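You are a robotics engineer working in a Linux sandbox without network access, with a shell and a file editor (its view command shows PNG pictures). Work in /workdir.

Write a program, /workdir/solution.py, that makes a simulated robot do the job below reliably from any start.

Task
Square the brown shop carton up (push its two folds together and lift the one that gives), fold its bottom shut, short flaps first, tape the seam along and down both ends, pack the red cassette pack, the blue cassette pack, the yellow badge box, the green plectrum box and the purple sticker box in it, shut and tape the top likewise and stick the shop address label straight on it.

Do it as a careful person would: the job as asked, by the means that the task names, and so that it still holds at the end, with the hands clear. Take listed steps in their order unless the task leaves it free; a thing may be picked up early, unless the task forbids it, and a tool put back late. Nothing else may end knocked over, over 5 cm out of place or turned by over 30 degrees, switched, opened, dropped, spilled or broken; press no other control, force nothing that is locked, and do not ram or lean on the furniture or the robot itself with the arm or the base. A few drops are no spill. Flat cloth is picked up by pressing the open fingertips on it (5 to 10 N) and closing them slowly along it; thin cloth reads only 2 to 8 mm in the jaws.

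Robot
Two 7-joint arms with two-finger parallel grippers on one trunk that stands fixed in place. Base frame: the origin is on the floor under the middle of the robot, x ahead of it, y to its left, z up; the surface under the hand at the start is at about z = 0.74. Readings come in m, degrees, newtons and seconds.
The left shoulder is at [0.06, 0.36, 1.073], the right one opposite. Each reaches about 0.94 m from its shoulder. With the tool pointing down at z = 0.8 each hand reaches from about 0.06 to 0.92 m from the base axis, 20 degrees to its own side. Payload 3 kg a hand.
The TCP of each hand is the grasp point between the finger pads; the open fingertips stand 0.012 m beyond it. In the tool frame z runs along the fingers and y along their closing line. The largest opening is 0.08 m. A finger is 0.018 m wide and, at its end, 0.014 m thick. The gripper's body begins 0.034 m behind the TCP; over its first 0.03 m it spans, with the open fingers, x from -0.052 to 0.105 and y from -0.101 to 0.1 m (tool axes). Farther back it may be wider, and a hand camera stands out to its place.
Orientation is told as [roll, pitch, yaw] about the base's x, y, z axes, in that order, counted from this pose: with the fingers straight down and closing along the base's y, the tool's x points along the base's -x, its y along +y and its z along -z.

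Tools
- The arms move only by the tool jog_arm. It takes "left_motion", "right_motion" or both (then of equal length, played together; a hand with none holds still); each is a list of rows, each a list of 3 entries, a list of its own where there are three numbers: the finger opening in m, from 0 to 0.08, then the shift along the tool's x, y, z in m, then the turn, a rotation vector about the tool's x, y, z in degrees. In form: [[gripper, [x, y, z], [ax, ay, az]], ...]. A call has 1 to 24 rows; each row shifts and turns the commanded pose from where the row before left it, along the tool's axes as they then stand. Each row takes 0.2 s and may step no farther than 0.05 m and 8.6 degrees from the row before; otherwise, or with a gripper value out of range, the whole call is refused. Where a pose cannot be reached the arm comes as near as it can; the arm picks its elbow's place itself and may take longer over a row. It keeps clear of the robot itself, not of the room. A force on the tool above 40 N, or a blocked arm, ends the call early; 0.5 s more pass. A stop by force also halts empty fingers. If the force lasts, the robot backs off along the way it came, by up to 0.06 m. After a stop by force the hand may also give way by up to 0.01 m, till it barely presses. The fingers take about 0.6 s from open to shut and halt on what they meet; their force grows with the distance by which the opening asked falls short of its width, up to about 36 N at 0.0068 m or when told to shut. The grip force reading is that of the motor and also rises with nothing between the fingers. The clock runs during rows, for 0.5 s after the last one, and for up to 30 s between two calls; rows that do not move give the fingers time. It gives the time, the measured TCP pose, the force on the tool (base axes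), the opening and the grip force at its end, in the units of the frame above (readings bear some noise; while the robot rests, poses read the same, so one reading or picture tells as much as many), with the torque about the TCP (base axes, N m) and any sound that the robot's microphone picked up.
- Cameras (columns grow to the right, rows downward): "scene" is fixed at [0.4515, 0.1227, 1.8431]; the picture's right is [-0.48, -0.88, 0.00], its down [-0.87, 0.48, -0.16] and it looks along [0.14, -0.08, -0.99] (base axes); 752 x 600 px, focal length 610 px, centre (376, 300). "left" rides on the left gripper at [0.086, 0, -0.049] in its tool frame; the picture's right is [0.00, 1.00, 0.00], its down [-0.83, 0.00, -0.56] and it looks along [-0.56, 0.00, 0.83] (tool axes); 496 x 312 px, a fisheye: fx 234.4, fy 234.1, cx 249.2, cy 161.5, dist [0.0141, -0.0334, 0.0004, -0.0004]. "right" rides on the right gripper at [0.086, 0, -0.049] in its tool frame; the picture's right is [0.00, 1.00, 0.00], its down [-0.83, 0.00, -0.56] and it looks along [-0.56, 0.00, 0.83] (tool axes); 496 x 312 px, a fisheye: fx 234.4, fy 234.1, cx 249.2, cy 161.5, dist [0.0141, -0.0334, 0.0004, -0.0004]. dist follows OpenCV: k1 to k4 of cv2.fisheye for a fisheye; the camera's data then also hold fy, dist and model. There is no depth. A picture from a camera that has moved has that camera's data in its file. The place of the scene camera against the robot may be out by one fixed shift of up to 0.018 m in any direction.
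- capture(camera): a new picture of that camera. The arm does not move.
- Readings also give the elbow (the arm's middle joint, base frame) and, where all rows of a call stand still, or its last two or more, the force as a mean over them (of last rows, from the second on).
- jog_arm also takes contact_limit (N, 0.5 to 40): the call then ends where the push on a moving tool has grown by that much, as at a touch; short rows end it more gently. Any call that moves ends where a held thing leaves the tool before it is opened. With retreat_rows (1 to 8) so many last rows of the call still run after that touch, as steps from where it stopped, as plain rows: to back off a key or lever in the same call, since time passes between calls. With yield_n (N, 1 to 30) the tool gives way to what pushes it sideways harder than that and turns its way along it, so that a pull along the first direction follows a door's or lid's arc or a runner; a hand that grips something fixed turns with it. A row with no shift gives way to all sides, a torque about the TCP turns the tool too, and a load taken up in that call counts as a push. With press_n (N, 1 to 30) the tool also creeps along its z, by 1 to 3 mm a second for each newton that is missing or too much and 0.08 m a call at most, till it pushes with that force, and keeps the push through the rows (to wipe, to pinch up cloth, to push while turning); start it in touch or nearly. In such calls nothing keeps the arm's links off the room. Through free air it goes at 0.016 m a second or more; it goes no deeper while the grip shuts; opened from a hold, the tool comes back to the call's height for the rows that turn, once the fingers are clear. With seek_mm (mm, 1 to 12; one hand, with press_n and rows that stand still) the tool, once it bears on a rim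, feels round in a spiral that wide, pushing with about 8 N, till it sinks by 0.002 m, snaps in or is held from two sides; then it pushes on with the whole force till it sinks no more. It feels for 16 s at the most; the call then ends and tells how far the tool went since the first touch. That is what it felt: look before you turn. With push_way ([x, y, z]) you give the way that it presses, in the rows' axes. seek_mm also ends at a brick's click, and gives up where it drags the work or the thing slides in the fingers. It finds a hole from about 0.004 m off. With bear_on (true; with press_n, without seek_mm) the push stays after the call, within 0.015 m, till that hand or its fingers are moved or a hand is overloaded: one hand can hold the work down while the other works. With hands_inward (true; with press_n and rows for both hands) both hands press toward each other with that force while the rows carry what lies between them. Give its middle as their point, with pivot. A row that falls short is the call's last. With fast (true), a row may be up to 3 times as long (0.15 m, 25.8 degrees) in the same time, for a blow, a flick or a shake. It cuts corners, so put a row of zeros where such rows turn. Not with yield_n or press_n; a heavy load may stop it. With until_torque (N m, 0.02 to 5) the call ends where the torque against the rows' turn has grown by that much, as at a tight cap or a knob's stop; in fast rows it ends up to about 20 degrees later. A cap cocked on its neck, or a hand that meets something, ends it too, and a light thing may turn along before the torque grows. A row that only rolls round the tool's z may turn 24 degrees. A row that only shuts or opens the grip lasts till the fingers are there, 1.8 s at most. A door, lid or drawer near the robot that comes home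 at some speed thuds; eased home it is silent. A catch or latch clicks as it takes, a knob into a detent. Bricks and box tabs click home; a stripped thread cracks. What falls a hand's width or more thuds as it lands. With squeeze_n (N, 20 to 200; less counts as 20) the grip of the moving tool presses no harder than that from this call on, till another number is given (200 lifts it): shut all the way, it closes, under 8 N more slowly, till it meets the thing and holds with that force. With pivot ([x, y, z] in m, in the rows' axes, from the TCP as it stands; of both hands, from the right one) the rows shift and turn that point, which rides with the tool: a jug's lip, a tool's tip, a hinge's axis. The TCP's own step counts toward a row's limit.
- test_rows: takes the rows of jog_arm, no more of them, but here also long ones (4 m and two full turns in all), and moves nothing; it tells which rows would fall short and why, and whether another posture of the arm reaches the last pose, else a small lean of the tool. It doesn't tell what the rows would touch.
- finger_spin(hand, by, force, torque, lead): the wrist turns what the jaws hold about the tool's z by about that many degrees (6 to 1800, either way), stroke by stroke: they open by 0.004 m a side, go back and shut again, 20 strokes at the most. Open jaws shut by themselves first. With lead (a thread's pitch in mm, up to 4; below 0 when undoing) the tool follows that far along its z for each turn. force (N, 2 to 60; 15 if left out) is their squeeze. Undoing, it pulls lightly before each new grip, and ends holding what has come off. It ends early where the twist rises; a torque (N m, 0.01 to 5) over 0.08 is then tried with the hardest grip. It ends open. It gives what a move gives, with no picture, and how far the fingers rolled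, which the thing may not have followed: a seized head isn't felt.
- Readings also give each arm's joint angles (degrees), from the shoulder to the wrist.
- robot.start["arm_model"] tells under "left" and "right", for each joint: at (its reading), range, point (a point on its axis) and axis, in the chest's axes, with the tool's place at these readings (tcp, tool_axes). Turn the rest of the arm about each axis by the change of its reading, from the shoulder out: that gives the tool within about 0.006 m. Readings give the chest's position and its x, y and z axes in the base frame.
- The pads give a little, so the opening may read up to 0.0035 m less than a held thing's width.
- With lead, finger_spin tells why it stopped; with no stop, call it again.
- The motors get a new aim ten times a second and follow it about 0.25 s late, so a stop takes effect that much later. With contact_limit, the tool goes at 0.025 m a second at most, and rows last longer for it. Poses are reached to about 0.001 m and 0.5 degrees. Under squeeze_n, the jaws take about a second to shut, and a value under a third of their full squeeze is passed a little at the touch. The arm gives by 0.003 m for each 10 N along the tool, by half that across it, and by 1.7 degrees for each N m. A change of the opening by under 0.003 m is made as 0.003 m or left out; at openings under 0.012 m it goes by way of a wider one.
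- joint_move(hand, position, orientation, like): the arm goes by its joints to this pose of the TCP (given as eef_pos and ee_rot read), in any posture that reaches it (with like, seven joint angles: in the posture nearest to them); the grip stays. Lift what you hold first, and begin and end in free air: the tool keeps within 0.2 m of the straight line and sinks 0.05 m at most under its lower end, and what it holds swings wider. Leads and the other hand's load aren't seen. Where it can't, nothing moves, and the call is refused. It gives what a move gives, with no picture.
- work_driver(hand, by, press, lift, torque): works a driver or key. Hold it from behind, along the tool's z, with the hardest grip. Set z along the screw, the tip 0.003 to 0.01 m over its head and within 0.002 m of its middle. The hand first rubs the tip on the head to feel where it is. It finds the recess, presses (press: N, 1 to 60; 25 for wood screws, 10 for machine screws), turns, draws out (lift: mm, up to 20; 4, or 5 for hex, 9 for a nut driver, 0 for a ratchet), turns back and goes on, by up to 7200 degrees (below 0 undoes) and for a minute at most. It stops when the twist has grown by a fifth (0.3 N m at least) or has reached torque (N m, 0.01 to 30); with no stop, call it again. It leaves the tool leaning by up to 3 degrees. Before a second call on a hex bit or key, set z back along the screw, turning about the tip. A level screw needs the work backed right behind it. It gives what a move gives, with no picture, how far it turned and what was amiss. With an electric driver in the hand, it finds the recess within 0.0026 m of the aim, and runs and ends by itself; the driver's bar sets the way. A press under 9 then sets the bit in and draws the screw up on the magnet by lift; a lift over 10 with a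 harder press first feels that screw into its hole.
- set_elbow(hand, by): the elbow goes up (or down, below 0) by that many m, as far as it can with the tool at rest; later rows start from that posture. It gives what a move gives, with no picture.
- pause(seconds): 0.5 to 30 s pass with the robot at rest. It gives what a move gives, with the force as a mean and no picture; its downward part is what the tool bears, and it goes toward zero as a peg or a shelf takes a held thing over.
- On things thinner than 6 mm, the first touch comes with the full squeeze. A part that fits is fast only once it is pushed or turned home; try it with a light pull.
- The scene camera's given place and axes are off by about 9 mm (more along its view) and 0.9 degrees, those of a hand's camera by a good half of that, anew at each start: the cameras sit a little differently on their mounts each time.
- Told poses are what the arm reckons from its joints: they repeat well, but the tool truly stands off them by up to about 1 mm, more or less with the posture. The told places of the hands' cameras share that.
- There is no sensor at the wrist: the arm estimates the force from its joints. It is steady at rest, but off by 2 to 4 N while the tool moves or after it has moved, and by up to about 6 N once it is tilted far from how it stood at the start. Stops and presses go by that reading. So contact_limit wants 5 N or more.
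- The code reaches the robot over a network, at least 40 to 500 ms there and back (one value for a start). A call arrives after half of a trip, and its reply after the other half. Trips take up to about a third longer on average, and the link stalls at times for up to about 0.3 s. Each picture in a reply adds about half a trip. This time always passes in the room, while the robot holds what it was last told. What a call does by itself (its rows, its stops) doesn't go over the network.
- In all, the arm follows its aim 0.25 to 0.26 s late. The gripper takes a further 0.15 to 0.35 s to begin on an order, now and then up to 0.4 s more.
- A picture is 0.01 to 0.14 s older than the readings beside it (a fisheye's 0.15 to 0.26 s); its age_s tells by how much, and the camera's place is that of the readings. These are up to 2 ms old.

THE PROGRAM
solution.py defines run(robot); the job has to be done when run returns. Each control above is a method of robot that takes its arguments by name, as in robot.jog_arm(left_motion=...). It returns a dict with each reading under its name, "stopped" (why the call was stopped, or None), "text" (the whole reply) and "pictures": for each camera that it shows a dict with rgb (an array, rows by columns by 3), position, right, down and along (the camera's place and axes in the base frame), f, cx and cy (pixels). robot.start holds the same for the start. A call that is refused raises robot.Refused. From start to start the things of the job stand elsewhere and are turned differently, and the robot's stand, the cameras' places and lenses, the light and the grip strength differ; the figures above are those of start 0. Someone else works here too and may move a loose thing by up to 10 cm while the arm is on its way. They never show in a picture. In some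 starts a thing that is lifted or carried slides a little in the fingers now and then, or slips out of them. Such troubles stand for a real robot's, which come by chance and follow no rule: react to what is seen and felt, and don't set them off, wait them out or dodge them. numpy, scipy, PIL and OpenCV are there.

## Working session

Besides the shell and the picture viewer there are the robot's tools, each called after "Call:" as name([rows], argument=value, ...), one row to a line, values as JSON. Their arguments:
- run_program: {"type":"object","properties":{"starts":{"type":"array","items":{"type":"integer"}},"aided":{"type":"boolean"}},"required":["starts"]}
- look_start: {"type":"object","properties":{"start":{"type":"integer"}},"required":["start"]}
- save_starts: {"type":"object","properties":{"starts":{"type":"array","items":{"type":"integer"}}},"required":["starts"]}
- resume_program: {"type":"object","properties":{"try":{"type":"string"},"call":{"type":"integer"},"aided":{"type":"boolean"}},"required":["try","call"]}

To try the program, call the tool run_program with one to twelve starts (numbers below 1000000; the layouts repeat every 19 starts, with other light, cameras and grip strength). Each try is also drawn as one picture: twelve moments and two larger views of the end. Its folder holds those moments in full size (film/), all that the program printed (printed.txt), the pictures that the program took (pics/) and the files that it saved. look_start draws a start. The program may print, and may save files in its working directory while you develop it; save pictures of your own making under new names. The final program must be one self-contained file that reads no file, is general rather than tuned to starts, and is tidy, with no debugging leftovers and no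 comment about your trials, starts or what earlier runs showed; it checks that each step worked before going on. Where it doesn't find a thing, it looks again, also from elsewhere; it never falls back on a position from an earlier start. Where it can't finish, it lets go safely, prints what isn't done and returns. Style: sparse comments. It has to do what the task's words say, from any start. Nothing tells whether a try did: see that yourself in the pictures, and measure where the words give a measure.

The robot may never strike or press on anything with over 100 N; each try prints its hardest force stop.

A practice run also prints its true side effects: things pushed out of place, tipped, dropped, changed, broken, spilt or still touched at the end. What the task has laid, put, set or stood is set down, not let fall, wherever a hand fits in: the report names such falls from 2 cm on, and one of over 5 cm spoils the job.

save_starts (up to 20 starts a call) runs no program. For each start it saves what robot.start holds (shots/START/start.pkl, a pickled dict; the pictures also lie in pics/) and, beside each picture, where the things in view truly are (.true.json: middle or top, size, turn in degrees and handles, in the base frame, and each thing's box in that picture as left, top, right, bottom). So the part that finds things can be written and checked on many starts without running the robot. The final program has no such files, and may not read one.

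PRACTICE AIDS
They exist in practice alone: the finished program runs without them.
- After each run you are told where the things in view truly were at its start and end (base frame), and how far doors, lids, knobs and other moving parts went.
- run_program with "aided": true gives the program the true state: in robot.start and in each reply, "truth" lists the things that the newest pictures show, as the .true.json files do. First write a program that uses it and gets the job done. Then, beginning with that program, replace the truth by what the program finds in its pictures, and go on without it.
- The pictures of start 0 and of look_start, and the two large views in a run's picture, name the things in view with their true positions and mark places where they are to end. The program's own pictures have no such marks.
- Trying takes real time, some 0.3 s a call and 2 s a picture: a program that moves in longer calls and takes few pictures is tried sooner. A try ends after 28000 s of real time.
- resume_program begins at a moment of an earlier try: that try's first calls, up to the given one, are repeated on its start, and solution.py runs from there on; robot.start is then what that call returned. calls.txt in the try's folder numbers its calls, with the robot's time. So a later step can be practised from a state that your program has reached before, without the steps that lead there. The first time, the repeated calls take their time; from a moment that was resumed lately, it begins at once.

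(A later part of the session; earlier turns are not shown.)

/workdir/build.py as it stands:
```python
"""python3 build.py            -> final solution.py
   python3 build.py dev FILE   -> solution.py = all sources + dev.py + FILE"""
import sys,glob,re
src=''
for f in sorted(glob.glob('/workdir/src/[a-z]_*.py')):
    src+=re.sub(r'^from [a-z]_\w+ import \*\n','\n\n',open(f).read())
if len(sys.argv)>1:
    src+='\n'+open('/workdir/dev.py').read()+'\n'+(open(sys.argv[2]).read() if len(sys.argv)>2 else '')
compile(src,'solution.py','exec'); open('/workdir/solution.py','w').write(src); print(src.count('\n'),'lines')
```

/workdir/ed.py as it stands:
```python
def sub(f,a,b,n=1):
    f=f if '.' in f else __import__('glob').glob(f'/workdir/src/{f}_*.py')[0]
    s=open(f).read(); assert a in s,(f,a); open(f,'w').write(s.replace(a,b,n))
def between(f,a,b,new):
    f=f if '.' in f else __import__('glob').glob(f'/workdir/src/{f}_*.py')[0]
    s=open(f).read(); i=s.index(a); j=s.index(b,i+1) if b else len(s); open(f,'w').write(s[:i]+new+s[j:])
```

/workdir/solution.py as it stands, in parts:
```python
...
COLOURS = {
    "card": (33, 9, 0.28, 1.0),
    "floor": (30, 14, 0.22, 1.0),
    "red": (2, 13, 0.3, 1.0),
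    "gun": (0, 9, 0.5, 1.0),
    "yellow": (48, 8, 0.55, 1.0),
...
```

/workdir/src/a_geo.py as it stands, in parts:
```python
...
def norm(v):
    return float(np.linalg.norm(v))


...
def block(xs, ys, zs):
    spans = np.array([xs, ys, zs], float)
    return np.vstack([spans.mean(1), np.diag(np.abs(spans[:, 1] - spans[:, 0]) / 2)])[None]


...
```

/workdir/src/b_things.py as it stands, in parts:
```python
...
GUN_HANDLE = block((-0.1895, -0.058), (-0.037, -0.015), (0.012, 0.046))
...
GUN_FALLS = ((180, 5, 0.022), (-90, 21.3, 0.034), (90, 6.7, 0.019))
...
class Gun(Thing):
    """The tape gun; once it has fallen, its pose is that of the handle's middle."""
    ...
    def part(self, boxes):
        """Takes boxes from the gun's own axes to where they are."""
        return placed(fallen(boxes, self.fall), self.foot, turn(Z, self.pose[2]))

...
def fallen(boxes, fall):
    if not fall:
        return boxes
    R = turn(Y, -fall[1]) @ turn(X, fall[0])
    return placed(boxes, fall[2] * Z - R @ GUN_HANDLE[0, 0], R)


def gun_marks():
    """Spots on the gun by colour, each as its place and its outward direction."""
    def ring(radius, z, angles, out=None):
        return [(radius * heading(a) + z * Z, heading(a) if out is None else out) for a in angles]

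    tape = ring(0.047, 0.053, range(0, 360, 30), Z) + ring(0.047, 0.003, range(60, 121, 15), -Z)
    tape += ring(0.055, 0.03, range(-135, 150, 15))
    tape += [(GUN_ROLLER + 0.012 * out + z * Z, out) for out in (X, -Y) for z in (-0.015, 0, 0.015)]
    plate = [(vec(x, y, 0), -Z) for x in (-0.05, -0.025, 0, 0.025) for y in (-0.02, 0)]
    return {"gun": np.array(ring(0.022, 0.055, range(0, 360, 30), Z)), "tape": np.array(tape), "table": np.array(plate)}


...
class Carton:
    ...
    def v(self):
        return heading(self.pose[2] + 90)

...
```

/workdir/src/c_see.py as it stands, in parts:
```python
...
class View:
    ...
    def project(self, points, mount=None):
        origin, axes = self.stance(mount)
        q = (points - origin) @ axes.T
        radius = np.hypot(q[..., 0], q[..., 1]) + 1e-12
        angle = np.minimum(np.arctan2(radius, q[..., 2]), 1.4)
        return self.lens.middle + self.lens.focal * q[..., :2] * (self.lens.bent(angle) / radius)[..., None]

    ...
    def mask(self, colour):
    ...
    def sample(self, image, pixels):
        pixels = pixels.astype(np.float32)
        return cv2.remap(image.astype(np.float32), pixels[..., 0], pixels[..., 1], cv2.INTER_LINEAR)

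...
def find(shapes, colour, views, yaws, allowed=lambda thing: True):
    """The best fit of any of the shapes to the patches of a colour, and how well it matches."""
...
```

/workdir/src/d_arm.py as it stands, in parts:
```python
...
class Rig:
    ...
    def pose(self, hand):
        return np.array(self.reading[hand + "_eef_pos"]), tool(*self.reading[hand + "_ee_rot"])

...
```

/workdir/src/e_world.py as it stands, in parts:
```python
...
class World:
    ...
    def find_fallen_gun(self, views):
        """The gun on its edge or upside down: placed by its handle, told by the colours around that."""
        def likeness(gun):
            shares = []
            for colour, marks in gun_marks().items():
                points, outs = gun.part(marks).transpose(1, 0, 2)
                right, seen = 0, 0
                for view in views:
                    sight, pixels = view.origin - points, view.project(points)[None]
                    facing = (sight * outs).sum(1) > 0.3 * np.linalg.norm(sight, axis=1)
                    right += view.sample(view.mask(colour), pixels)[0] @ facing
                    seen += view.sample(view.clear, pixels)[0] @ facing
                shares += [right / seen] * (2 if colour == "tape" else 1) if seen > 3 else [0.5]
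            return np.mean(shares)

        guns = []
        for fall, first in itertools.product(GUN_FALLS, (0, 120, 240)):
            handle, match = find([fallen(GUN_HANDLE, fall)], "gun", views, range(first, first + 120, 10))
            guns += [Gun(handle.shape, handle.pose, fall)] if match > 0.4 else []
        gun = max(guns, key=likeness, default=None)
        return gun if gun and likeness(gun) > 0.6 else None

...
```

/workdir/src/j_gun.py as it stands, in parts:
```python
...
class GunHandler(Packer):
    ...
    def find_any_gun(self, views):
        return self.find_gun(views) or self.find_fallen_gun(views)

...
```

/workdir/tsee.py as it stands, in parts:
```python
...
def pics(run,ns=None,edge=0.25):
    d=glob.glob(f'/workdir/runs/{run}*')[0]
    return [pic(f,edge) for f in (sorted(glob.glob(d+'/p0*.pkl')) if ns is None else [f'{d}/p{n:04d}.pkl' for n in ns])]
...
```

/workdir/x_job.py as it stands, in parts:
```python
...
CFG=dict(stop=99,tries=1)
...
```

```bash
cd /workdir; cat src/j_gun.py src/k_tape.py src/l_label.py
```

```text
from i_flaps import *
# ---------------------------------------------------------------- handling the tape gun

# The hand leans toward the handle's end, so that its camera backs the handle.
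GUN_HOLD = DOWN @ turn(Y, -18)
HANDLE_WIDTH = 0.022


def handle_pose(gun, up=0.0):
    axes = turn(Z, gun.pose[2])
    return gun.foot + axes @ GUN_GRIP + up * Z, axes @ GUN_HOLD


def hanging_pose(gun, side, angle, pitch=0.0):
    """The hand at the handle's end, raised by `angle` about the gun's nose."""
    ahead = heading(gun.pose[2])
    end = gun.part(vec(-0.172, -0.026, 0.026 if gun.fall else 0.029)[None, None])[0, 0]
    return end + 0.29 * ((1 - cos(angle)) * ahead + sin(angle) * Z), turn(cross(ahead, Z), pitch) @ aim(-Z, side * ahead)


class GunHandler(Packer):
    """Takes the tape gun up and lays it back, and rights it if it has fallen."""

    def __init__(self, robot):
        super().__init__(robot)
        self.gun_grasp = self.gun_home = self.gun_rest = None

    def check_gun(self):
        if abs(self.rig.width("right") - HANDLE_WIDTH) > 0.005:
            raise Setback("the tape gun is not in the fingers")

    def take_gun(self, lift=0.05):
        rig = self.rig
        for _ in range(5):
            if self.gun.fall:
                self.locate_gun()
            gun = self.gun
            above = handle_pose(gun, 0.17)[0] - 0.03 * heading(gun.pose[2]), turn(Z, gun.pose[2]) @ DOWN, 0.08
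            self.travel("right", above, "down", then=[handle_pose(gun)])
            rig.pause(0.5)
            seen = self.find_gun([self.view("right")])
            if not seen:
                self.locate_gun()
                continue
            self.gun = seen
            if norm(wrap(seen.pose - gun.pose) / (0.015, 0.015, 10)) < 1:
                break
        else:
            raise Setback("the tape gun is not where it was seen")
        rig.move("right", (*handle_pose(self.gun, 0.05), 0.045), step=0.02, dwell=2)
        if rig.move("right", handle_pose(self.gun), step=0.01, contact_limit=12):
            raise Setback("the fingers met something above the tape gun's handle")
        rig.move("right", (*handle_pose(self.gun), 0.0), dwell=9, squeeze_n=FULL_GRIP)
        self.gun_grasp = -GUN_HOLD.T @ GUN_GRIP, GUN_HOLD.T
        self.take("right", "gun", placed(GUN_BODY, *self.gun_grasp))
        self.check_gun()
        self.gun_home, self.gun_rest = self.gun_home or self.gun, self.gun_rest or self.gun
        rig.shift("right", 0.015 * Z, step=0.005, dwell=2)
        self.check_gun()
        rig.move("right", handle_pose(self.gun, lift), step=0.012)
        self.check_gun()

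    def return_gun(self):
        self.travel("right", handle_pose(self.gun_rest, 0.05), "down", then=[handle_pose(self.gun_rest)])
        self.lay_gun()

    def move_gun_aside(self):
        """Sets the gun down farther to the right for the time being, if it lies where the hands will work."""
        def aside(by):
            return replace(self.gun, pose=self.gun.pose - (0, by, 0))

        if gap(self.gun.body, self.keep_free) < 0.01:
            self.take_gun(0.02)
            others = self.obstacles()[2:]
            self.gun_rest = max(map(aside, np.arange(0.04, 0.25, 0.02)),
                                key=lambda gun: min(gap(gun.body, self.keep_free), gap(gun.body, others), 0.04))
            self.rig.move("right", handle_pose(self.gun_rest, 0.02), step=0.015)
            self.lay_gun()

    def lay_gun(self):
        rig, self.gun = self.rig, self.gun_rest
        self.check_gun()
        rig.move("right", handle_pose(self.gun, 0.02), step=0.01)
        rig.move("right", handle_pose(self.gun, -0.003), step=0.005, contact_limit=10)
        self.release_gun()

    def release_gun(self):
        self.rig.fingers("right", 0.045)
        self.gun_grasp = None
        self.leave("right")
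        self.rig.move("right", backed(self.rig.told["right"], 0.03), step=0.01)
        self.rig.shift("right", 0.09 * Z, step=0.02)

    def put_gun_away(self):
        """After a setback: returns the gun, or looks for it if it has left the fingers."""
        try:
            self.check_gun()
        except Setback:
            self.gun_grasp = None
            self.leave("right")
            self.rig.fingers("right", 0.06)
            self.gun = self.search(self.find_any_gun, HANDS[::-1])
            return
        self.home("left")
        self.return_gun()

    def stow_gun(self):
        """Brings the gun back to its place if it has come to lie elsewhere."""
        if self.gun.fall or norm(wrap(self.gun.pose - self.gun_rest.pose) / (0.02, 0.02, 12)) > 1:
            self.take_gun()
            self.return_gun()

    def find_any_gun(self, views):
        return self.find_gun(views) or self.find_fallen_gun(views)

    def locate_gun(self):
        """Finds the gun, and rights it until it lies on its plate."""
        for _ in range(4):
            self.gun = self.search(self.find_any_gun, HANDS[::-1])
            if self.gun.fall:
                self.inspect_gun()
            if not self.gun.fall:
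                return
            if self.gun.fall[0] == 180:
                self.turn_gun_over()
            else:
                self.tip_gun()
        raise Setback("the tape gun does not come to lie on its plate")

    def within_reach(self, point):
        """The nearest place over which the right hand can stand high up."""
        out = at_height(point - self.rig.arms["right"].points[1], 0)
        return point - unit(out) * max(0, norm(out) - 0.62)

    def inspect_gun(self):
        """Looks at the gun from both sides."""
        views, R = [], turn(Z, wrap(self.gun.pose[2], 180))
        for side in (-1, 1):
            place = self.within_reach(at_height(self.gun.body[1, 0], 1.07) + R @ vec(-0.1, 0.12 * side, 0))
            self.travel("right", (place, R @ DOWN, 0.08), "down")
            self.rig.pause(0.5)
            views.append(self.view("right"))
        self.gun = self.find_any_gun(views) or self.gun

    def tip_gun(self):
        """Pushes the top of the upright roll toward the plate's side."""
        ahead = heading(self.gun.pose[2])
        way = np.sign(self.gun.fall[0]) * cross(Z, ahead)
        top = self.gun.body[1, 0] + 0.045 * Z - 0.012 * ahead
        poses = [(top + out * way + up * Z, aim(-Z, -ahead), 0.0) for out, up in ((-0.06, 0.12), (-0.06, 0), (0.03, 0), (0.03, 0.14))]
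        self.travel("right", poses[0], "down", then=poses[1:])
        if self.rig.move("right", poses[1], step=0.01, contact_limit=10):
            raise Setback("the fingers met something beside the tape gun")
        self.rig.move("right", poses[2], step=0.005, contact_limit=15)
        self.rig.move("right", poses[3], step=0.02)

    def turn_gun_over(self):
        """Lets the gun swing down between the fingers from its handle's end, and lays it on its other side."""
        rig, gun, home = self.rig, self.gun, self.gun_rest or self.gun

        def ways(side, yaw):
            flat = Gun(GUN_RED, np.r_[(self.within_reach(home.foot) - 0.1 * heading(yaw))[:2], yaw])
            grip, top = hanging_pose(gun, side, 0), lifted(hanging_pose(flat, -side, 80), 0.03)
            laying = [hanging_pose(flat, -side, angle, 0.4 * angle) for angle in range(80, -1, -8)]
            return [lifted(grip, 0.1), grip, lifted(grip, 0.08), (top[0], grip[1])], [top, *laying, lifted(laying[-1], 0.12)]

        def ease(option):
            return min(rig.arms["right"].posture(way, "down", self.obstacles())[1] for way in option)

        (above, grip, *rising), (top, *laying, _) = max(itertools.starmap(ways, itertools.product((1, -1), (0, 25, 50))), key=ease)
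        self.travel("right", (*above, 0.045), "down", then=[grip, *rising])
        if rig.move("right", grip, step=0.01, contact_limit=12):
            raise Setback("the fingers met something above the tape gun's handle")
        rig.fingers("right", 0.0, squeeze_n=SOFT_GRIP)
        try:
            self.check_gun()
            rig.move("right", rising, step=0.01, dwell=3, swivel=True)
            self.check_gun()
            self.take("right", "gun", block((-0.06, 0.06), (-0.08, 0.08), (0, 0.29)))
            self.travel("right", top, "down", then=[*laying, lifted(laying[-1], 0.12)])
            rig.move("right", lifted(laying[0], 0.03), deg=3, dwell=3, swivel=True)
            rig.move("right", laying, step=0.01, dwell=2, swivel=True)
        finally:
            self.release_gun()
from j_gun import *
# ---------------------------------------------------------------- taping

# After the cut: the roller's place along and above the carton's middle, and the gun's lean.
GUN_AWAY = ((-0.16, 0.01, 50), (-0.16, 0.12, 45), (0.14, 0.13, 12))


def tape_contrast(view, point, across):
    """How much more orange the carton is at a point than to both sides of it."""
    def orange(offsets):
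        pixels = view.project(point + np.outer(offsets, across)[None])
        red, green = (view.sample(cv2.blur(view.rgb[..., i], (3, 3)), pixels).mean() for i in (0, 1))
        return 1 - green / (red + 1e-6)

    return orange((-0.012, 0, 0.012)) - orange((-0.05, -0.04, 0.04, 0.05))


class Taper(GunHandler):
    """Runs the tape gun over the seam while the left hand holds the carton."""

    def pinch_seam(self):
        """The left hand draws both long flaps together at the left end and bears down on them."""
        rig, carton = self.rig, self.carton
        start = min(*carton.flaps[2:], 60)

        def at(angle):
            return seam_pose(carton, angle, -0.075, 0.62, radius=np.interp(angle, [36, 50], [0.074, 0.066]))

        beside = hand_shape(*roller_pose(carton, self.gun_grasp, 1.3, 8))
        self.travel("left", (*lifted(at(start), 0.08)[:2], 0.08), "down", then=[at(92)], beside=beside)
        rig.move("left", at(start), step=0.012)
        rig.move("left", [*map(at, np.linspace(start + 5, 92, 9)), lifted(at(92), -0.004)], step=0.006, dwell=2)
        carton.flaps[:] = 90

    def bear_on(self, pose, way, rest, least, most):
        """Shifts the gun until it pushes against `way` with a force in that range; gives the shift."""
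        shift = 0.0
        for _ in range(9):
            force = (self.rig.force("right") - rest) @ way
            if least <= force <= most:
                return shift
            shift += np.clip((force - (least + most) / 2) / 2500, -0.002, 0.003)
            self.rig.move("right", (pose[0] + shift * way, *pose[1:]), step=0.003, dwell=1)
        raise Setback("the roller does not find the carton")

    def run_tape(self):
        """Lays one strip up the right wall, along the seam and down the left wall, and cuts it."""
        rig, carton = self.rig, self.carton
        u, v = carton.u, carton.v

        def roller(mark, lean, **options):
            return roller_pose(carton, self.gun_grasp, mark, lean, **options)

        def free(along, height, lean):
            return gun_pose(carton, self.gun_grasp, along, height, lean)

        rig.move("right", free(0.14, 0.005, 8), step=0.012, dwell=2)
        self.check_gun()
        rest = rig.force("right")
        rig.sounds.clear()
        rig.move("right", roller(-0.044, 8), step=0.006, dwell=2)
        rig.move("right", [roller(k, 8, least=0) for k in np.linspace(0, 1, 9)] + [roller(1.04, 8)], step=0.004, dwell=1)
        longer = self.bear_on(roller(1.04, 8), Z, rest, 5, 10)
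        self.gun_grasp = self.gun_grasp[0] + longer * self.gun_grasp[1][:, 0], self.gun_grasp[1]
        rig.move("right", roller(1.3, 8), step=0.006, dwell=2)
        if not rig.heard("rip"):
            raise Setback("no tape comes off the roll")

        p, R = rig.told["left"]
        upright = aim(-Z, -u)
        aside = carton.centre - 0.36 * u + 0.36 * Z + 0.1 * v, upright, 0.07
        hold = carton.centre + 0.06 * u + 0.055 * Z, upright
        above = hold[0] + 0.29 * Z + 0.07 * v, aim(0.2 * u - Z, -u)
        rig.move("left", [(p + 0.03 * Z, R), (p + 0.08 * Z - 0.08 * u, R)], step=0.02)
        beside = rig.sweep("right", [roller(2, 57), roller(3, 70), roller(3.05, 70), roller(3.05, 28)])
        self.travel("left", aside, "down", then=[above, hold], beside=beside)
        rig.move("right", [roller(k, np.interp(k, [1.3, 1.95], [8, 55])) for k in np.linspace(1.3, 1.95, 22)], step=0.01, dwell=2)
        rig.move("left", [above, lifted(hold, 0.016)])
        rig.move("left", hold, step=0.004, dwell=2)

        around = [roller(k, np.interp(k, [2, 3], [57, 70]), force=0, least=-1, off=0.002) for k in (2.3, 2.5, 2.75, 3, 3.008)]
        rig.move("right", [roller(2, 57), roller(2.1, 58, force=2, least=0), *around], step=0.004, dwell=1)
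        rig.move("right", roller(3.008, 70, force=6.5), step=0.003, dwell=1)
        further = self.bear_on(roller(3.008, 70, force=6.5), -u, rest, 4.5, 8.5)
        carton = carton.moved(*(carton.centre - further * u)[:2], carton.pose[2])
        for mark in (3.02, 3.033, 3.047):
            rig.move("right", roller(mark, 70, force=6.5), step=0.004, dwell=1)
        rig.sounds.clear()
        for lean in (55, 48, 42, 38, 34, 31, 28):
            rig.move("right", free(-0.121, 0.0, lean), step=0.005, deg=3, dwell=2)
            if rig.heard("snap"):
                break
        rig.move("right", free(*GUN_AWAY[0]), step=0.01)
        rig.move("left", [lifted(hold, 0.03), above, aside])
        rig.move("right", [free(*at) for at in GUN_AWAY[1:]])

    def tape(self):
        self.take_gun()
        carton, grasp = self.carton, self.gun_grasp
        then = [roller_pose(carton, grasp, *at) for at in ((-0.044, 8), (1, 8), (1.3, 8), (2, 57), (3, 70), (3.05, 70))]
        then += [gun_pose(carton, grasp, *at) for at in ((-0.121, 0.0, 38), *GUN_AWAY)]
        ready = max((gun_pose(carton, grasp, along, 0.02, 8) for along in (0.19, 0.15)),
                    key=lambda pose: min(0.5, self.rig.arms["right"].posture([pose, *then], "gun", self.obstacles())[1]))
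        self.travel("right", ready, "gun", then=then)
        self.check_gun()
        self.see_carton(["left"])
        self.pinch_seam()
        self.run_tape()
        self.home("left")
        self.rig.move("right", [lifted(ready, 0.08), ready], step=0.025)
        self.return_gun()

    def taped(self, views):
        """Whether the views from both ends show tape along the seam and down the end walls."""
        carton = self.carton
        spots = [(WALL, LID - 0.01), (WALL, LID - 0.03), *((along, LID) for along in np.arange(0, 0.11, 0.02))]
        return all(tape_contrast(view, carton.centre + SIDE[hand] * along * carton.u + height * Z, carton.v) > 0.07
                   for hand, view in zip(HANDS, views) for along, height in spots)

    def seal(self):
        if min(self.carton.flaps[2:]) < 75 or not self.taped(self.see_flaps(90)):
            self.shut()
            if self.carton.roll == UPRIGHT:
                self.gun_rest = self.gun_home
            self.tape()
            if not self.taped(self.see_flaps(90)):
                raise Setback("the strip of tape is not whole")
        self.carton.flaps[:] = 90
        self.carton.sealed = True
        self.stow_gun()
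from k_tape import *
# ---------------------------------------------------------------- labelling

# The TCP's way back from and above the place of the label's free end, as the hanging label is laid down.
LAYING = ((0.061, 0.095), (0.061, 0.086), (0.07, 0.072), (0.082, 0.055), (0.092, 0.04), (0.098, 0.027))


@dataclass
class LabelGrasp:
    """Which hand takes the label, on which side its camera is, and the arm's posture."""
    hand: str
    side: int
    joints: np.ndarray = None

    def axes(self, ahead, dip):
        return aim(cos(dip) * ahead - sin(dip) * Z, self.side * cross(Z, ahead))

    def taking(self, label):
        """Poses before the label, around its edge, and with it lifted off the feeder."""
        ahead = heading(label.pose[2])
        R = self.axes(ahead, 38)
        at = backed((label.foot + 0.075 * Z - 0.041 * ahead, R), 0.012)
        return [backed(at, 0.09), at, (at[0] + 0.18 * Z - 0.05 * ahead, R)]

    def laying(self, carton, back, up):
        ahead = -SIDE[self.hand] * carton.u
        return label_place(carton) + (0.057 - back) * ahead + up * Z, self.axes(ahead, 45)

    def pressing(self, carton, along, up):
        """The other hand's shut fingers over the label."""
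        ahead = -SIDE[self.hand] * carton.u
        return tip_at(label_place(carton) + along * ahead + up * Z, aim(-Z - 0.7 * ahead, ahead), -Z)


def label_place(carton):
    return carton.centre + LID * Z + 0.038 * carton.v


def push_pose(carton, off, up=0.0):
    """The left hand's open fingers against the left wall of the shut carton."""
    return carton.centre - (WALL + 0.009 + off) * carton.u + (0.03 + up) * Z, aim(-Z, -carton.u), 0.07


def pushed(carton, by):
    return carton.moved(*(carton.centre + by * carton.u)[:2], carton.pose[2])


class Labeller(Taper):
    """Takes the label from its feeder and sticks it on the far top flap."""

    def __init__(self, robot):
        super().__init__(robot)
        self.label_grasp = None
        self.label_laid = False

    def label_grasps(self, carton):
        """Grasps with which one arm gets from the feeder to the carton in a straight move, and their ease."""
        obstacles = np.concatenate([self.obstacles("carton"), carton.boxes()])
        for hand, side in itertools.product(HANDS, (-1, 1)):
            arm, grasp = self.rig.arms[hand], LabelGrasp(hand, side)
            taking = grasp.taking(self.label)
            if min(gap(hand_shape(*pose, 0.03)[:4], obstacles[2:]) for pose in taking) < 0.008:
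                continue
            way = taking + [grasp.laying(carton, *at) for at in ((0.061, 0.19), LAYING[0], LAYING[-1], (0.2, 0.15))]
            for like in np.random.default_rng(0).uniform(0.6 * arm.low, 0.6 * arm.high, (30, 7)) * (0.7, 1, 0.7, 1.3, 1.2, 1, 1.5):
                q = arm.solve(*way[0], like)
                path = arm.follow(way[1:], q, 13) if q is not None else []
                if len(path) == len(way):
                    ease = min(min(1, arm.slack(q) / 12, gap(arm.links(q), obstacles) / 0.05) for q in path)
                    yield ease, replace(grasp, joints=path[0])

    def plan_label(self):
        """How far the carton has to be pushed out of the hand's way, and the grasp."""
        options = []
        for by in (0.0, 0.04, 0.08, 0.12, 0.16, 0.2):
            carton = pushed(self.carton, by)
            if by and gap(carton.boxes(), self.obstacles("carton")[2:]) < 0.015:
                break
            options += [(ease - by, by, grasp) for ease, grasp in self.label_grasps(carton) if ease > 0.2]
            if any(worth > 0.9 - by for worth, _, _ in options):
                break
        if not options:
            raise Setback("no hand gets at the label")
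        return max(options, key=lambda option: option[0])[1:]

    def push_carton(self, by):
        rig, carton = self.rig, self.carton
        after = pushed(carton, by)
        self.home("right")
        self.travel("left", push_pose(carton, 0.015, 0.12), "down", then=[push_pose(carton, 0.015), push_pose(after, 0)])
        rig.move("left", push_pose(carton, 0.015), step=0.015)
        rig.move("left", push_pose(after, 0), step=0.006, dwell=1)
        self.carton = after
        rig.move("left", [push_pose(after, 0.015), push_pose(after, 0.03, 0.12)], step=0.015)
        self.see_carton()

    def face_label(self):
        """Brings a hand before the label and makes sure of where that is."""
        for sure in (False, True, True, True, True):
            by, grasp = self.plan_label()
            if by:
                self.push_carton(by + 0.005)
                continue
            way, label = grasp.taking(self.label), self.label
            self.home(OTHER[grasp.hand])
            self.travel(grasp.hand, (*way[0], 0.04), grasp.joints, then=way[1:])
            self.rig.pause(0.5)
            seen = self.find_label([self.view(grasp.hand)])
            self.label = seen or (label if sure else self.search(self.find_label))
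            if (seen or sure) and norm(wrap(self.label.pose - label.pose) / (0.01, 0.01, 8)) < 1:
                return grasp
        raise Setback("the label is not where it was seen")

    def take_label(self):
        rig, grasp = self.rig, self.face_label()
        hand, (_, at, lift) = grasp.hand, grasp.taking(self.label)
        rig.move(hand, (*backed(at, 0.04), 0.03), step=0.015, dwell=2)
        rig.move(hand, at, step=0.008, dwell=2)
        self.label_grasp = grasp
        rig.move(hand, (*lifted(at, 0.011), 0.0), step=0.002, dwell=4, squeeze_n=SOFT_GRIP)
        rig.move(hand, lifted(at, 0.06), step=0.004)
        rig.move(hand, [lifted(at, 0.1), lift], step=0.008, dwell=3)
        view, shape = self.view(hand), self.label.boxes()
        good, _, seen = Cover([view], shape, "white", 0.02).counts(shape)
        if good > 0.5 * seen:
            self.label_grasp = None
            raise Setback("the label has stayed on its feeder")

    def lay_label(self):
        """Lets the free end touch down, lays the label back from it and presses it on with the other hand."""
        rig, grasp = self.rig, self.label_grasp
        hand, helper = grasp.hand, OTHER[grasp.hand]
        over = grasp.laying(self.carton, 0.061, 0.19)
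        rig.move(hand, over, step=0.015, deg=4)
        self.travel(helper, grasp.pressing(self.carton, 0.14, 0.12), "down",
                    then=[grasp.pressing(self.carton, along, 0) for along in (0.035, -0.045)],
                    beside=rig.sweep(hand, [grasp.laying(self.carton, *LAYING[-1])]))
        rig.pause(0.5)
        self.fit_carton([self.view(helper)], [self.carton], np.zeros(9))
        carton = self.carton
        ahead = -SIDE[hand] * carton.u
        way = [grasp.laying(carton, *at) for at in LAYING]
        rig.move(hand, way[0], step=0.012, dwell=3)
        rig.move(hand, way[1], step=0.004, dwell=2)
        rig.move(hand, way[2:], step=0.004, dwell=1)
        rig.move(helper, [grasp.pressing(carton, 0.06, 0.05), grasp.pressing(carton, 0.035, 0.008)], step=0.015)
        rig.move(helper, grasp.pressing(carton, 0.035, -0.002), step=0.003, dwell=2)
        p, R = way[-1]
        rig.fingers(hand, 0.008)
        self.label_grasp, self.label_laid = None, True
        rig.move(hand, [(p - 0.015 * ahead + 0.006 * Z, R), (p - 0.05 * ahead + 0.03 * Z, R)], step=0.004)
        rig.move(hand, (p - 0.12 * ahead + 0.13 * Z, R), step=0.02)
        for along in (0.01, -0.02, -0.045):
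            rig.move(helper, [grasp.pressing(carton, at, 0.012) for at in (along + 0.025, along)], step=0.006)
            rig.move(helper, grasp.pressing(carton, along, -0.002), step=0.003, dwell=2)
        rig.move(helper, [grasp.pressing(carton, -0.045, 0.02), grasp.pressing(carton, 0.1, 0.12)], step=0.015)
        self.home(hand)

    def check_label(self):
        views, carton = self.see_carton(), self.carton
        shape = placed(LABEL, (LID + 0.05 - 0.075) * Z, np.eye(3))
        label, match = find([shape], "white", views, [carton.pose[2] + turned for turned in (0, 30, 60, 90, 120, 150)],
                            lambda thing: norm((thing.foot - carton.centre)[:2]) < 0.1)
        if match < 0.4:
            raise Setback("the label is not seen on the carton")
        if abs(wrap(label.pose[2] - carton.pose[2], 180)) > 8:
            raise Setback("the label is askew")

    def stick_label(self):
        if not self.label_laid:
            if not self.label_grasp:
                self.take_label()
            self.lay_label()
        self.check_label()
```

```bash
cd /workdir; nproc; cat t3.py; cat logs.sh; grep -h "^\[" runs/105_start1/log.txt runs/109_start1/log.txt 2>/dev/null | head -30; ls runs | tail -5
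```

```text
2
import sys; sys.path.insert(0,'/workdir')
from tsee import *
w=World.__new__(World)
for run,nss in (('108',[625,631,638,657,(625,638),(638,657)]),('097',[253,270]),('110',[556,575]),('111',[568,572,575,(572,575),598])):
  for n in nss:
    vs=pics(run,n if isinstance(n,tuple) else [n]); v=vs[0]
    t0=time.time(); g0=w.find_gun(vs); g=w.find_fallen_gun(vs); t=v.T.get('red tape gun')
    e=None
    if g and t: e=((g.part(block((-.036-1e-3,-.036+1e-3),(-.01,-.008),(.028,.03)))[0,0]-t['centre'])*1e3).round(), round(wrap(g.pose[2]-t['yaw']))
    print(run,n,v.hand,'flat' if g0 else '-',g and g.fall,e,t and (t['tilt'],t['handles'][0][2]),'%.1fs'%(time.time()-t0))
n=$(ls -d runs/* | tail -1 | cut -c6-8); for d in runs/${n}_*; do echo "== $d $(date +%H:%M)"; cut -c1-${2:-220} $d/log.txt | tail -${1:-40}; done
[0] find the things n0 t0 cpu0
[1] make room for the carton n10 t12 cpu3
[2] square the carton up n68 t116 cpu7
[3] turn it bottom up n120 t228 cpu9
[4] fold its bottom shut n143 t271 cpu10
[5] tape its bottom n200 t385 cpu11
[6] turn it upright n265 t534 cpu13
[7] spread its top flaps n298 t598 cpu14
[8] pack the red cassette pack n322 t657 cpu15
[9] pack the blue cassette pack n347 t704 cpu15
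[10] pack the yellow badge box n370 t746 cpu16
[11] pack the green plectrum box n407 t818 cpu17
[12] pack the purple sticker box n430 t860 cpu17
[13] fold its top shut n458 t912 cpu18
[14] tape its top n528 t1071 cpu0
[15] stick the label on n593 t1218 cpu2
[16] clear the hands n640 t1325 cpu4
107_start1
108_start1
109_start1
110_start1
111_start1
```

```bash
cd /workdir; cat > t6.py <<'E'
import sys; sys.path.insert(0,'/workdir')
from tsee import *
def shares(gun,views):
    out={}
    for colour, marks in gun_marks().items():
        points, outs = gun.part(marks).transpose(1, 0, 2)
        for col in ([colour] if colour!='tape' else ['tape','t60','card']):
            right, seen = 0, 0
            for view in views:
                sight, pixels = view.origin - points, view.project(points)[None]
                facing = (sight * outs).sum(1) > 0.3 * np.linalg.norm(sight, axis=1)
                right += view.sample(view.mask(col), pixels)[0] @ facing
                seen += view.sample(view.clear, pixels)[0] @ facing
            out[col]='%.0f/%.0f'%(right,seen)
    return ' '.join(out.values())
COLOURS['t60']=(33,9,.58,1)
for run,nss in (('108',[625,631,638,657,(625,638)]),('097',[253,270]),('111',[568,572,598])):
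  for n in nss:
    vs=pics(run,n if isinstance(n,tuple) else [n]); t=vs[0].T.get('red tape gun')
    print(run,n,t and (t['tilt'],t['handles'][0][2],t['yaw']))
    R=[]
    for fall, first in itertools.product(GUN_FALLS, (0, 120, 240)):
        h, m = find([fallen(GUN_HANDLE, fall)], "gun", vs, range(first, first + 120, 10))
        if m>.4:
            g=Gun(h.shape,h.pose,fall); e=norm(g.part(block((-.036-1e-3,-.036+1e-3),(-.01,-.008),(.028,.03)))[0,0]-t['centre'])*1e3
            s=shares(g,vs); R.append((e,fall[0],round(m,2),s))
    seen=set()
    for e,f,m,s in sorted(R):
        if (round(e/8),f) not in seen and len(seen)<4: print('    e%.0f'%e,f,m,s); seen.add((round(e/8),f))
E
python3 t6.py
```

```text
108 625 (90, 0.772, 61.0)
    e6 -90 0.67 12/12 13/24 13/24 13/24 0/0
    e25 90 0.57 0/0 5/12 5/12 5/12 0/8
    e45 180 0.59 0/0 0/10 0/10 0/10 1/8
    e149 -90 0.42 0/0 0/16 0/16 3/16 8/8
108 631 (90, 0.772, 61.0)
    e5 -90 0.73 0/0 8/15 8/15 11/15 0/0
108 638 (90, 0.772, 61.0)
    e3 -90 0.72 0/0 6/11 7/11 8/11 0/0
    e3 90 0.78 0/0 5/7 5/7 6/7 0/0
    e166 -90 0.69 0/0 0/11 0/11 3/11 0/0
    e167 90 0.73 0/0 0/7 0/7 0/7 0/0
108 657 (90, 0.772, 61.0)
    e4 -90 0.8 12/12 17/23 17/23 17/23 0/0
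    e17 90 0.82 0/0 6/12 8/12 9/12 0/8
    e36 180 0.78 0/0 1/9 1/9 1/9 1/8
    e167 -90 0.75 0/0 0/13 0/13 0/13 8/8
108 (625, 638) (90, 0.772, 61.0)
    e3 -90 0.76 12/12 21/35 22/35 23/35 0/0
    e3 90 0.54 0/0 15/21 16/21 17/21 1/8
    e46 180 0.42 0/0 0/15 0/15 0/15 6/16
    e167 90 0.47 0/12 0/25 0/25 0/25 0/0
097 253 (174, 0.761, 71.0)
    e5 180 0.66 0/0 3/10 4/10 7/10 8/8
    e24 90 0.76 0/0 2/9 5/9 6/9 1/8
    e79 -90 0.59 0/12 2/15 2/15 2/15 0/0
    e171 90 0.78 0/12 0/12 0/12 0/12 0/0
097 270 (175, 0.761, 70.0)
    e7 180 0.65 0/0 1/9 1/9 5/9 8/8
    e22 90 0.49 0/0 1/11 1/11 1/11 2/8
    e172 90 0.53 0/12 0/20 0/20 0/20 0/0
    e174 180 0.66 0/0 0/7 0/7 0/7 6/8
111 568 (90, 0.772, -50.0)
    e5 -90 0.9 0/0 6/9 6/9 6/9 0/0
    e8 90 0.91 0/0 5/7 5/7 5/7 0/0
    e24 180 0.71 0/0 0/5 0/5 0/5 4/8
    e168 90 0.88 0/0 1/8 3/8 7/8 0/0
111 572 (90, 0.772, -50.0)
    e4 -90 0.78 0/0 6/9 6/9 9/9 0/0
    e24 180 0.74 0/0 0/7 0/7 0/7 4/8
    e24 90 0.77 0/0 3/5 3/5 3/5 0/0
    e160 90 0.57 0/0 0/11 2/11 6/11 0/0
111 598 (90, 0.772, -50.0)
    e5 -90 0.83 0/0 6/9 6/9 6/9 0/0
    e8 90 0.85 0/0 5/7 5/7 5/7 0/0
    e20 180 0.75 0/0 0/5 0/5 0/5 0/8
    e169 90 0.84 0/0 2/8 2/8 6/8 0/0
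```

```bash
cd /workdir; python3 - <<'E'
from ed import *
sub('b','''    return {"gun": np.array(ring(0.022, 0.055, range(0, 360, 30), Z)), "tape": np.array(tape), "table": np.array(plate)}''','''    marks = {"gun": ring(0.022, 0.055, range(0, 360, 30), Z), "tape": tape, "card": tape, "table": plate}
    return {colour: np.array(spots) for colour, spots in marks.items()}''')
sub('e','''                shares += [right / seen] * (2 if colour == "tape" else 1) if seen > 3 else [0.5]''','''                shares.append(right / seen if seen > 3 else 0.5)''')
sub('e','likeness(gun) > 0.6','likeness(gun) > 0.51')
E
python3 t3.py
cat > cfg.py <<'E'
CFG.update(stop=99,tries=3)
E
python3 build.py dev x_job.py
```

```text
108 625 right - (-90, 21.3, 0.034) (array([6., 1., 1.]), -1) (90, 0.772) 0.3s
108 631 right - (-90, 21.3, 0.034) (array([5., 1., 1.]), 0) (90, 0.772) 0.2s
108 638 right - (90, 6.7, 0.019) (array([ 1.,  1., -3.]), 0) (90, 0.772) 0.2s
108 657 right - (-90, 21.3, 0.034) (array([4., 1., 1.]), 0) (90, 0.772) 0.2s
108 (625, 638) right - (-90, 21.3, 0.034) (array([3., 2., 1.]), -1) (90, 0.772) 0.4s
108 (638, 657) right - (-90, 21.3, 0.034) (array([3., 1., 1.]), -1) (90, 0.772) 0.4s
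097 253 right - (180, 5, 0.022) (array([3., 2., 3.]), 2) (174, 0.761) 0.2s
097 270 right - (180, 5, 0.022) (array([ 6., -1.,  3.]), -3) (175, 0.761) 0.2s
110 556 right - (180, 5, 0.022) None None 0.2s
110 575 right - (180, 5, 0.022) None None 0.2s
111 568 right - (90, 6.7, 0.019) (array([ 6.,  4., -3.]), 2) (90, 0.772) 0.2s
111 572 right - (-90, 21.3, 0.034) (array([ 3., -3.,  1.]), 0) (90, 0.772) 0.2s
111 575 right - None None (90, 0.772) 0.2s
111 (572, 575) right - None None (90, 0.772) 0.5s
111 598 right - (90, 6.7, 0.019) (array([ 6.,  4., -3.]), 1) (90, 0.772) 0.2s
2721 lines
```

```bash
cd /workdir; cat tsee.py | head -30; python3 - <<'E'
import sys; sys.path.insert(0,'/workdir')
from tsee import *
vs=pics('111',[572,575])
im=np.hstack([np.clip(v.rgb*110,0,255).astype(np.uint8) for v in vs])
cv2.imwrite('v/a.png',im[...,::-1])
for fall, first in itertools.product(GUN_FALLS, (0, 120, 240)):
    h, m = find([fallen(GUN_HANDLE, fall)], "gun", vs, range(first, first + 120, 10)); print(fall[0],round(m,2),h and h.pose.round(3))
E
```

```text
import sys,pickle,time,glob; sys.path.insert(0,'/workdir/src')
import importlib,os
_m=importlib.import_module(os.path.basename(sorted(glob.glob('/workdir/src/[a-z]_*.py'))[-1])[:-3]); globals().update({k:v for k,v in _m.__dict__.items() if not k.startswith('__')})
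np.set_printoptions(linewidth=200,suppress=True,precision=3)
class _U(pickle.Unpickler):
    def find_class(s,m,n): return globals()[n] if 'run_path' in m or m in('__main__','sol') else super().find_class(m,n)
def unp(f): return _U(open(f,'rb')).load()
def pic(f,edge=0.25):
    d=unp(f); L=Lens(d['pic']); L.mount=d['mount']; L.grey=d['grey']; v=View(d['pic'],L,d['body'],edge); v.T=d['T']; v.hand=d['hand']; return v
def pics(run,ns=None,edge=0.25):
    d=glob.glob(f'/workdir/runs/{run}*')[0]
    return [pic(f,edge) for f in (sorted(glob.glob(d+'/p0*.pkl')) if ns is None else [f'{d}/p{n:04d}.pkl' for n in ns])]
def draw(v,items=(),s=1,gain=110):
    im=np.clip(v.rgb*gain,0,255); im[~v.clear]*=0.6; im=cv2.resize(im.astype(np.uint8),None,fx=s,fy=s,interpolation=cv2.INTER_CUBIC)
    for boxes,col in items:
        for P,c in ((v.outline(boxes)[2],(0,255,255)),(v.trace(boxes,col,3)[2],(255,0,255))):
            for p in P: cv2.circle(im,tuple(np.round((p+0.5)*s-0.5).astype(int).tolist()),0 if c[0]==0 or s<2 else 1,c,-1)
    return im
def save(im,cols=2,f='/workdir/v/a.png'):
    if isinstance(im,list):
        im=im+[im[0]*0]*(-len(im)%cols); im=np.vstack([np.hstack(im[i:i+cols]) for i in range(0,len(im),cols)])
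    cv2.imwrite(f,np.ascontiguousarray(im[...,::-1]))
180 0 None
180 0 None
180 0.11 [  0.525  -0.255 307.459]
-90 0.09 [  0.543  -0.286 121.763]
-90 0.06 [  0.542  -0.285 121.865]
-90 0.31 [  0.517  -0.247 307.724]
90 0 None
90 0 None
90 0.02 [  0.538  -0.259 312.916]
```

View /workdir/v/a.png

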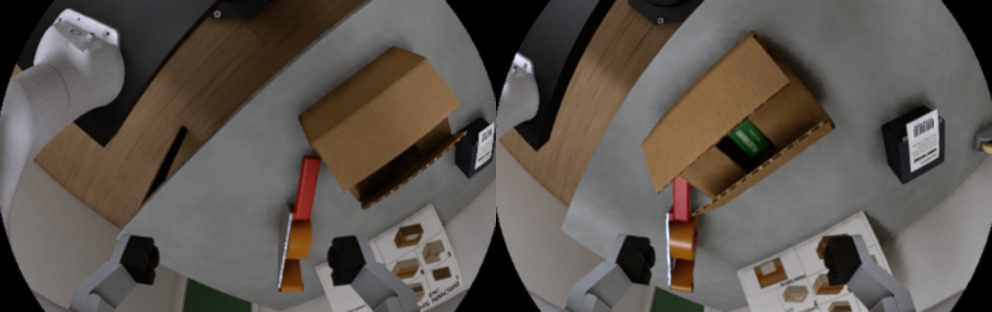

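```bash
cd /workdir; python3 - <<'E'
from ed import *
sub('j','''        self.gun = self.find_any_gun(views) or self.gun''','''        self.gun = next(filter(None, map(self.find_any_gun, (views, views[:1], views[1:]))), self.gun)''')
E
python3 build.py dev x_job.py
```

```text
2721 lines
```

Call:
run_program(starts=[7,17], aided=true)

```text
start 7: the program ran to its end; ended at 1292 s after 658 calls; force stops 0; side effects: shop gun is still touched; picture: runs/112_start7/film.png
truly, at the start (base frame, m): brown shop carton middle [0.41, -0.12, 0.742], turned -90.0 degrees; red cassette pack middle [0.383, 0.249, 0.775], turned -92.0 degrees; brown shop carton inside top [0.368, -0.12, 0.823], turned -90.0 degrees; blue cassette pack middle [0.287, 0.222, 0.775], turned -2.0 degrees; yellow badge box middle [0.627, -0.069, 0.757], turned 113.0 degrees; green plectrum box middle [0.493, 0.085, 0.753], turned -88.0 degrees; purple sticker box middle [0.594, -0.16, 0.755], turned 114.0 degrees; shop address label middle [0.605, 0.07, 0.815], turned -90.0 degrees; brown shop carton back top flap middle [0.499, -0.28, 0.751], turned to 0.0 degrees (shut 90.0, open 0.0); brown shop carton right top flap middle [0.495, -0.31, 0.745], turned to -0.0 degrees (shut 90.0, open 0.0); brown shop carton back wall middle [0.41, -0.28, 0.751], turned to 178.0 degrees (shut 90.0, open 0.0); brown shop carton right wall middle [0.41, -0.31, 0.745], turned to 2.0 degrees (shut 90.0, open 0.0); brown shop carton front top flap middle [0.499, -0.12, 0.742], turned to 0.0 degrees (shut 90.0, open 0.0); label feeder middle [0.631, 0.07, 0.777], turned -90.0 degrees; brown shop carton left top flap middle [0.495, -0.09, 0.748], turned to 0.0 degrees (shut 90.0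, open 0.0); brown shop carton back bottom flap middle [0.321, -0.28, 0.751], turned to 0.0 degrees (shut 90.0, open 0.0)
truly, at the end (base frame, m): brown shop carton middle [0.516, -0.138, 0.79], turned -93.0 degrees; red cassette pack middle [0.43, -0.211, 0.782], turned 178.0 degrees; blue cassette pack middle [0.439, -0.062, 0.782], turned 178.0 degrees; shop address label middle [0.605, 0.07, 0.815], turned -90.0 degrees; red tape gun middle [0.423, -0.554, 0.819], turned 11.0 degrees; brown shop carton left top flap middle [0.439, -0.066, 0.835], turned to 88.4 degrees (shut 90.0, open 0.0); brown shop carton left wall middle [0.439, -0.025, 0.79], turned to 87.9 degrees (shut 90.0, open 0.0); brown shop carton front top flap middle [0.49, -0.137, 0.869], turned to 40.3 degrees (shut 90.0, open 0.0); brown shop carton back top flap middle [0.379, -0.137, 0.869], turned to 40.9 degrees (shut 90.0, open 0.0); label feeder middle [0.631, 0.07, 0.777], turned -90.0 degrees; brown shop carton back wall middle [0.353, -0.136, 0.79], turned to 92.1 degrees (shut 90.0, open 0.0); brown shop carton right wall middle [0.429, -0.249, 0.79], turned to 87.9 degrees (shut 90.0, open 0.0); brown shop carton right top flap middle [0.43, -0.208, 0.835], turned to 88.4 degrees (shut 90.0, open 0.0); brown shop carton front bottom flap middle [0.476, -0.136, 0.742], turned to 90.0 degrees (shut 90.0, open 0.0); brown shop carton back bottom flap middle [0.393, -0.138, 0.742], turned to 90.0 degrees (shut 90.0, open 0.0)
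truly, parts that move: brown shop carton back top flap turns from 90 (shut) to 0 (open) degrees: 0 at the start, -109.7 to 89.5 on the way, 40.9 at the end; brown shop carton right top flap turns from 90 (shut) to 0 (open) degrees: -0 at the start, -125.4 to 92.3 on the way, 88.4 at the end; brown shop carton back wall turns from 90 (shut) to 0 (open) degrees: 178 at the start, 45 to 178 on the way, 92.1 at the end; brown shop carton right wall turns from 90 (shut) to 0 (open) degrees: 2 at the start, 2 to 135 on the way, 87.9 at the end; brown shop carton front top flap turns from 90 (shut) to 0 (open) degrees: 0 at the start, -110.6 to 89.3 on the way, 40.3 at the end; brown shop carton left top flap turns from 90 (shut) to 0 (open) degrees: 0 at the start, -124.2 to 91.8 on the way, 88.4 at the end; brown shop carton back bottom flap turns from 90 (shut) to 0 (open) degrees: 0 at the start, 0 to 90.3 on the way, 90 at the end; brown shop carton right bottom flap turns from 90 (shut) to 0 (open) degrees: -0 at the start, -0 to 91.3 on the way, 89.7 at the end

start 17: the program ran to its end; ended at 1576 s after 859 calls; force stops 1, the hardest at 43 N; side effects: none; picture: runs/112_start17/film.png
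truly, at the start (base frame, m): brown shop carton middle [0.472, 0.066, 0.742], turned -92.0 degrees; red cassette pack middle [0.381, 0.33, 0.775], turned -93.0 degrees; brown shop carton inside top [0.43, 0.068, 0.823], turned -92.0 degrees; blue cassette pack middle [0.549, 0.438, 0.775], turned 129.0 degrees; yellow badge box middle [0.57, 0.323, 0.757], turned 136.0 degrees; green plectrum box middle [0.79, -0.01, 0.753], turned 125.0 degrees; purple sticker box middle [0.768, -0.171, 0.755], turned -30.0 degrees; shop address label middle [0.677, 0.302, 0.815], turned -74.0 degrees; brown shop carton back top flap middle [0.555, -0.097, 0.751], turned to 0.0 degrees (shut 90.0, open 0.0); brown shop carton back wall middle [0.466, -0.094, 0.751], turned to 178.0 degrees (shut 90.0, open 0.0); brown shop carton right top flap middle [0.55, -0.127, 0.745], turned to -0.0 degrees (shut 90.0, open 0.0); brown shop carton right wall middle [0.465, -0.124, 0.745], turned to 2.0 degrees (shut 90.0, open 0.0); brown shop carton front top flap middle [0.561, 0.063, 0.742], turned to 0.0 degrees (shut 90.0, open 0.0); brown shop carton left top flap middle [0.558, 0.093, 0.748], turned to 0.0 degrees (shut 90.0, open 0.0); brown shop carton left wall middle [0.473, 0.096, 0.748], turned to 2.0 degrees (shut 90.0, open 0.0); brown shop carton back bottom flap middle [0.377, -0.09, 0.751], turned to 0.0 degrees (shut 90.0, open 0.0)
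truly, at the end (base frame, m): brown shop carton middle [0.561, -0.09, 0.79], turned -95.0 degrees; shop address label middle [0.514, -0.093, 0.84], turned 174.0 degrees; brown shop carton right top flap middle [0.472, -0.156, 0.834], turned to 89.9 degrees (shut 90.0, open 0.0); brown shop carton right wall middle [0.469, -0.196, 0.79], turned to 88.2 degrees (shut 90.0, open 0.0); red tape gun middle [0.623, -0.435, 0.769], turned 30.0 degrees; brown shop carton back top flap middle [0.438, -0.083, 0.838], turned to 90.2 degrees (shut 90.0, open 0.0)
truly, parts that move: brown shop carton back top flap turns from 90 (shut) to 0 (open) degrees: 0 at the start, -109.7 to 90.3 on the way, 90.2 at the end; brown shop carton back wall turns from 90 (shut) to 0 (open) degrees: 178 at the start, 45 to 178 on the way, 91.8 at the end; brown shop carton right top flap turns from 90 (shut) to 0 (open) degrees: -0 at the start, -125.4 to 92.4 on the way, 89.9 at the end; brown shop carton right wall turns from 90 (shut) to 0 (open) degrees: 2 at the start, 2 to 135 on the way, 88.2 at the end; brown shop carton front top flap turns from 90 (shut) to 0 (open) degrees: 0 at the start, -110.3 to 90.3 on the way, 90.2 at the end; brown shop carton left top flap turns from 90 (shut) to 0 (open) degrees: 0 at the start, -125.3 to 91.4 on the way, 89.9 at the end; brown shop carton left wall turns from 90 (shut) to 0 (open) degrees: 2 at the start, 2 to 135 on the way, 88.2 at the end; brown shop carton back bottom flap turns from 90 (shut) to 0 (open) degrees: 0 at the start, -2.1 to 90.3 on the way, 90 at the end
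```

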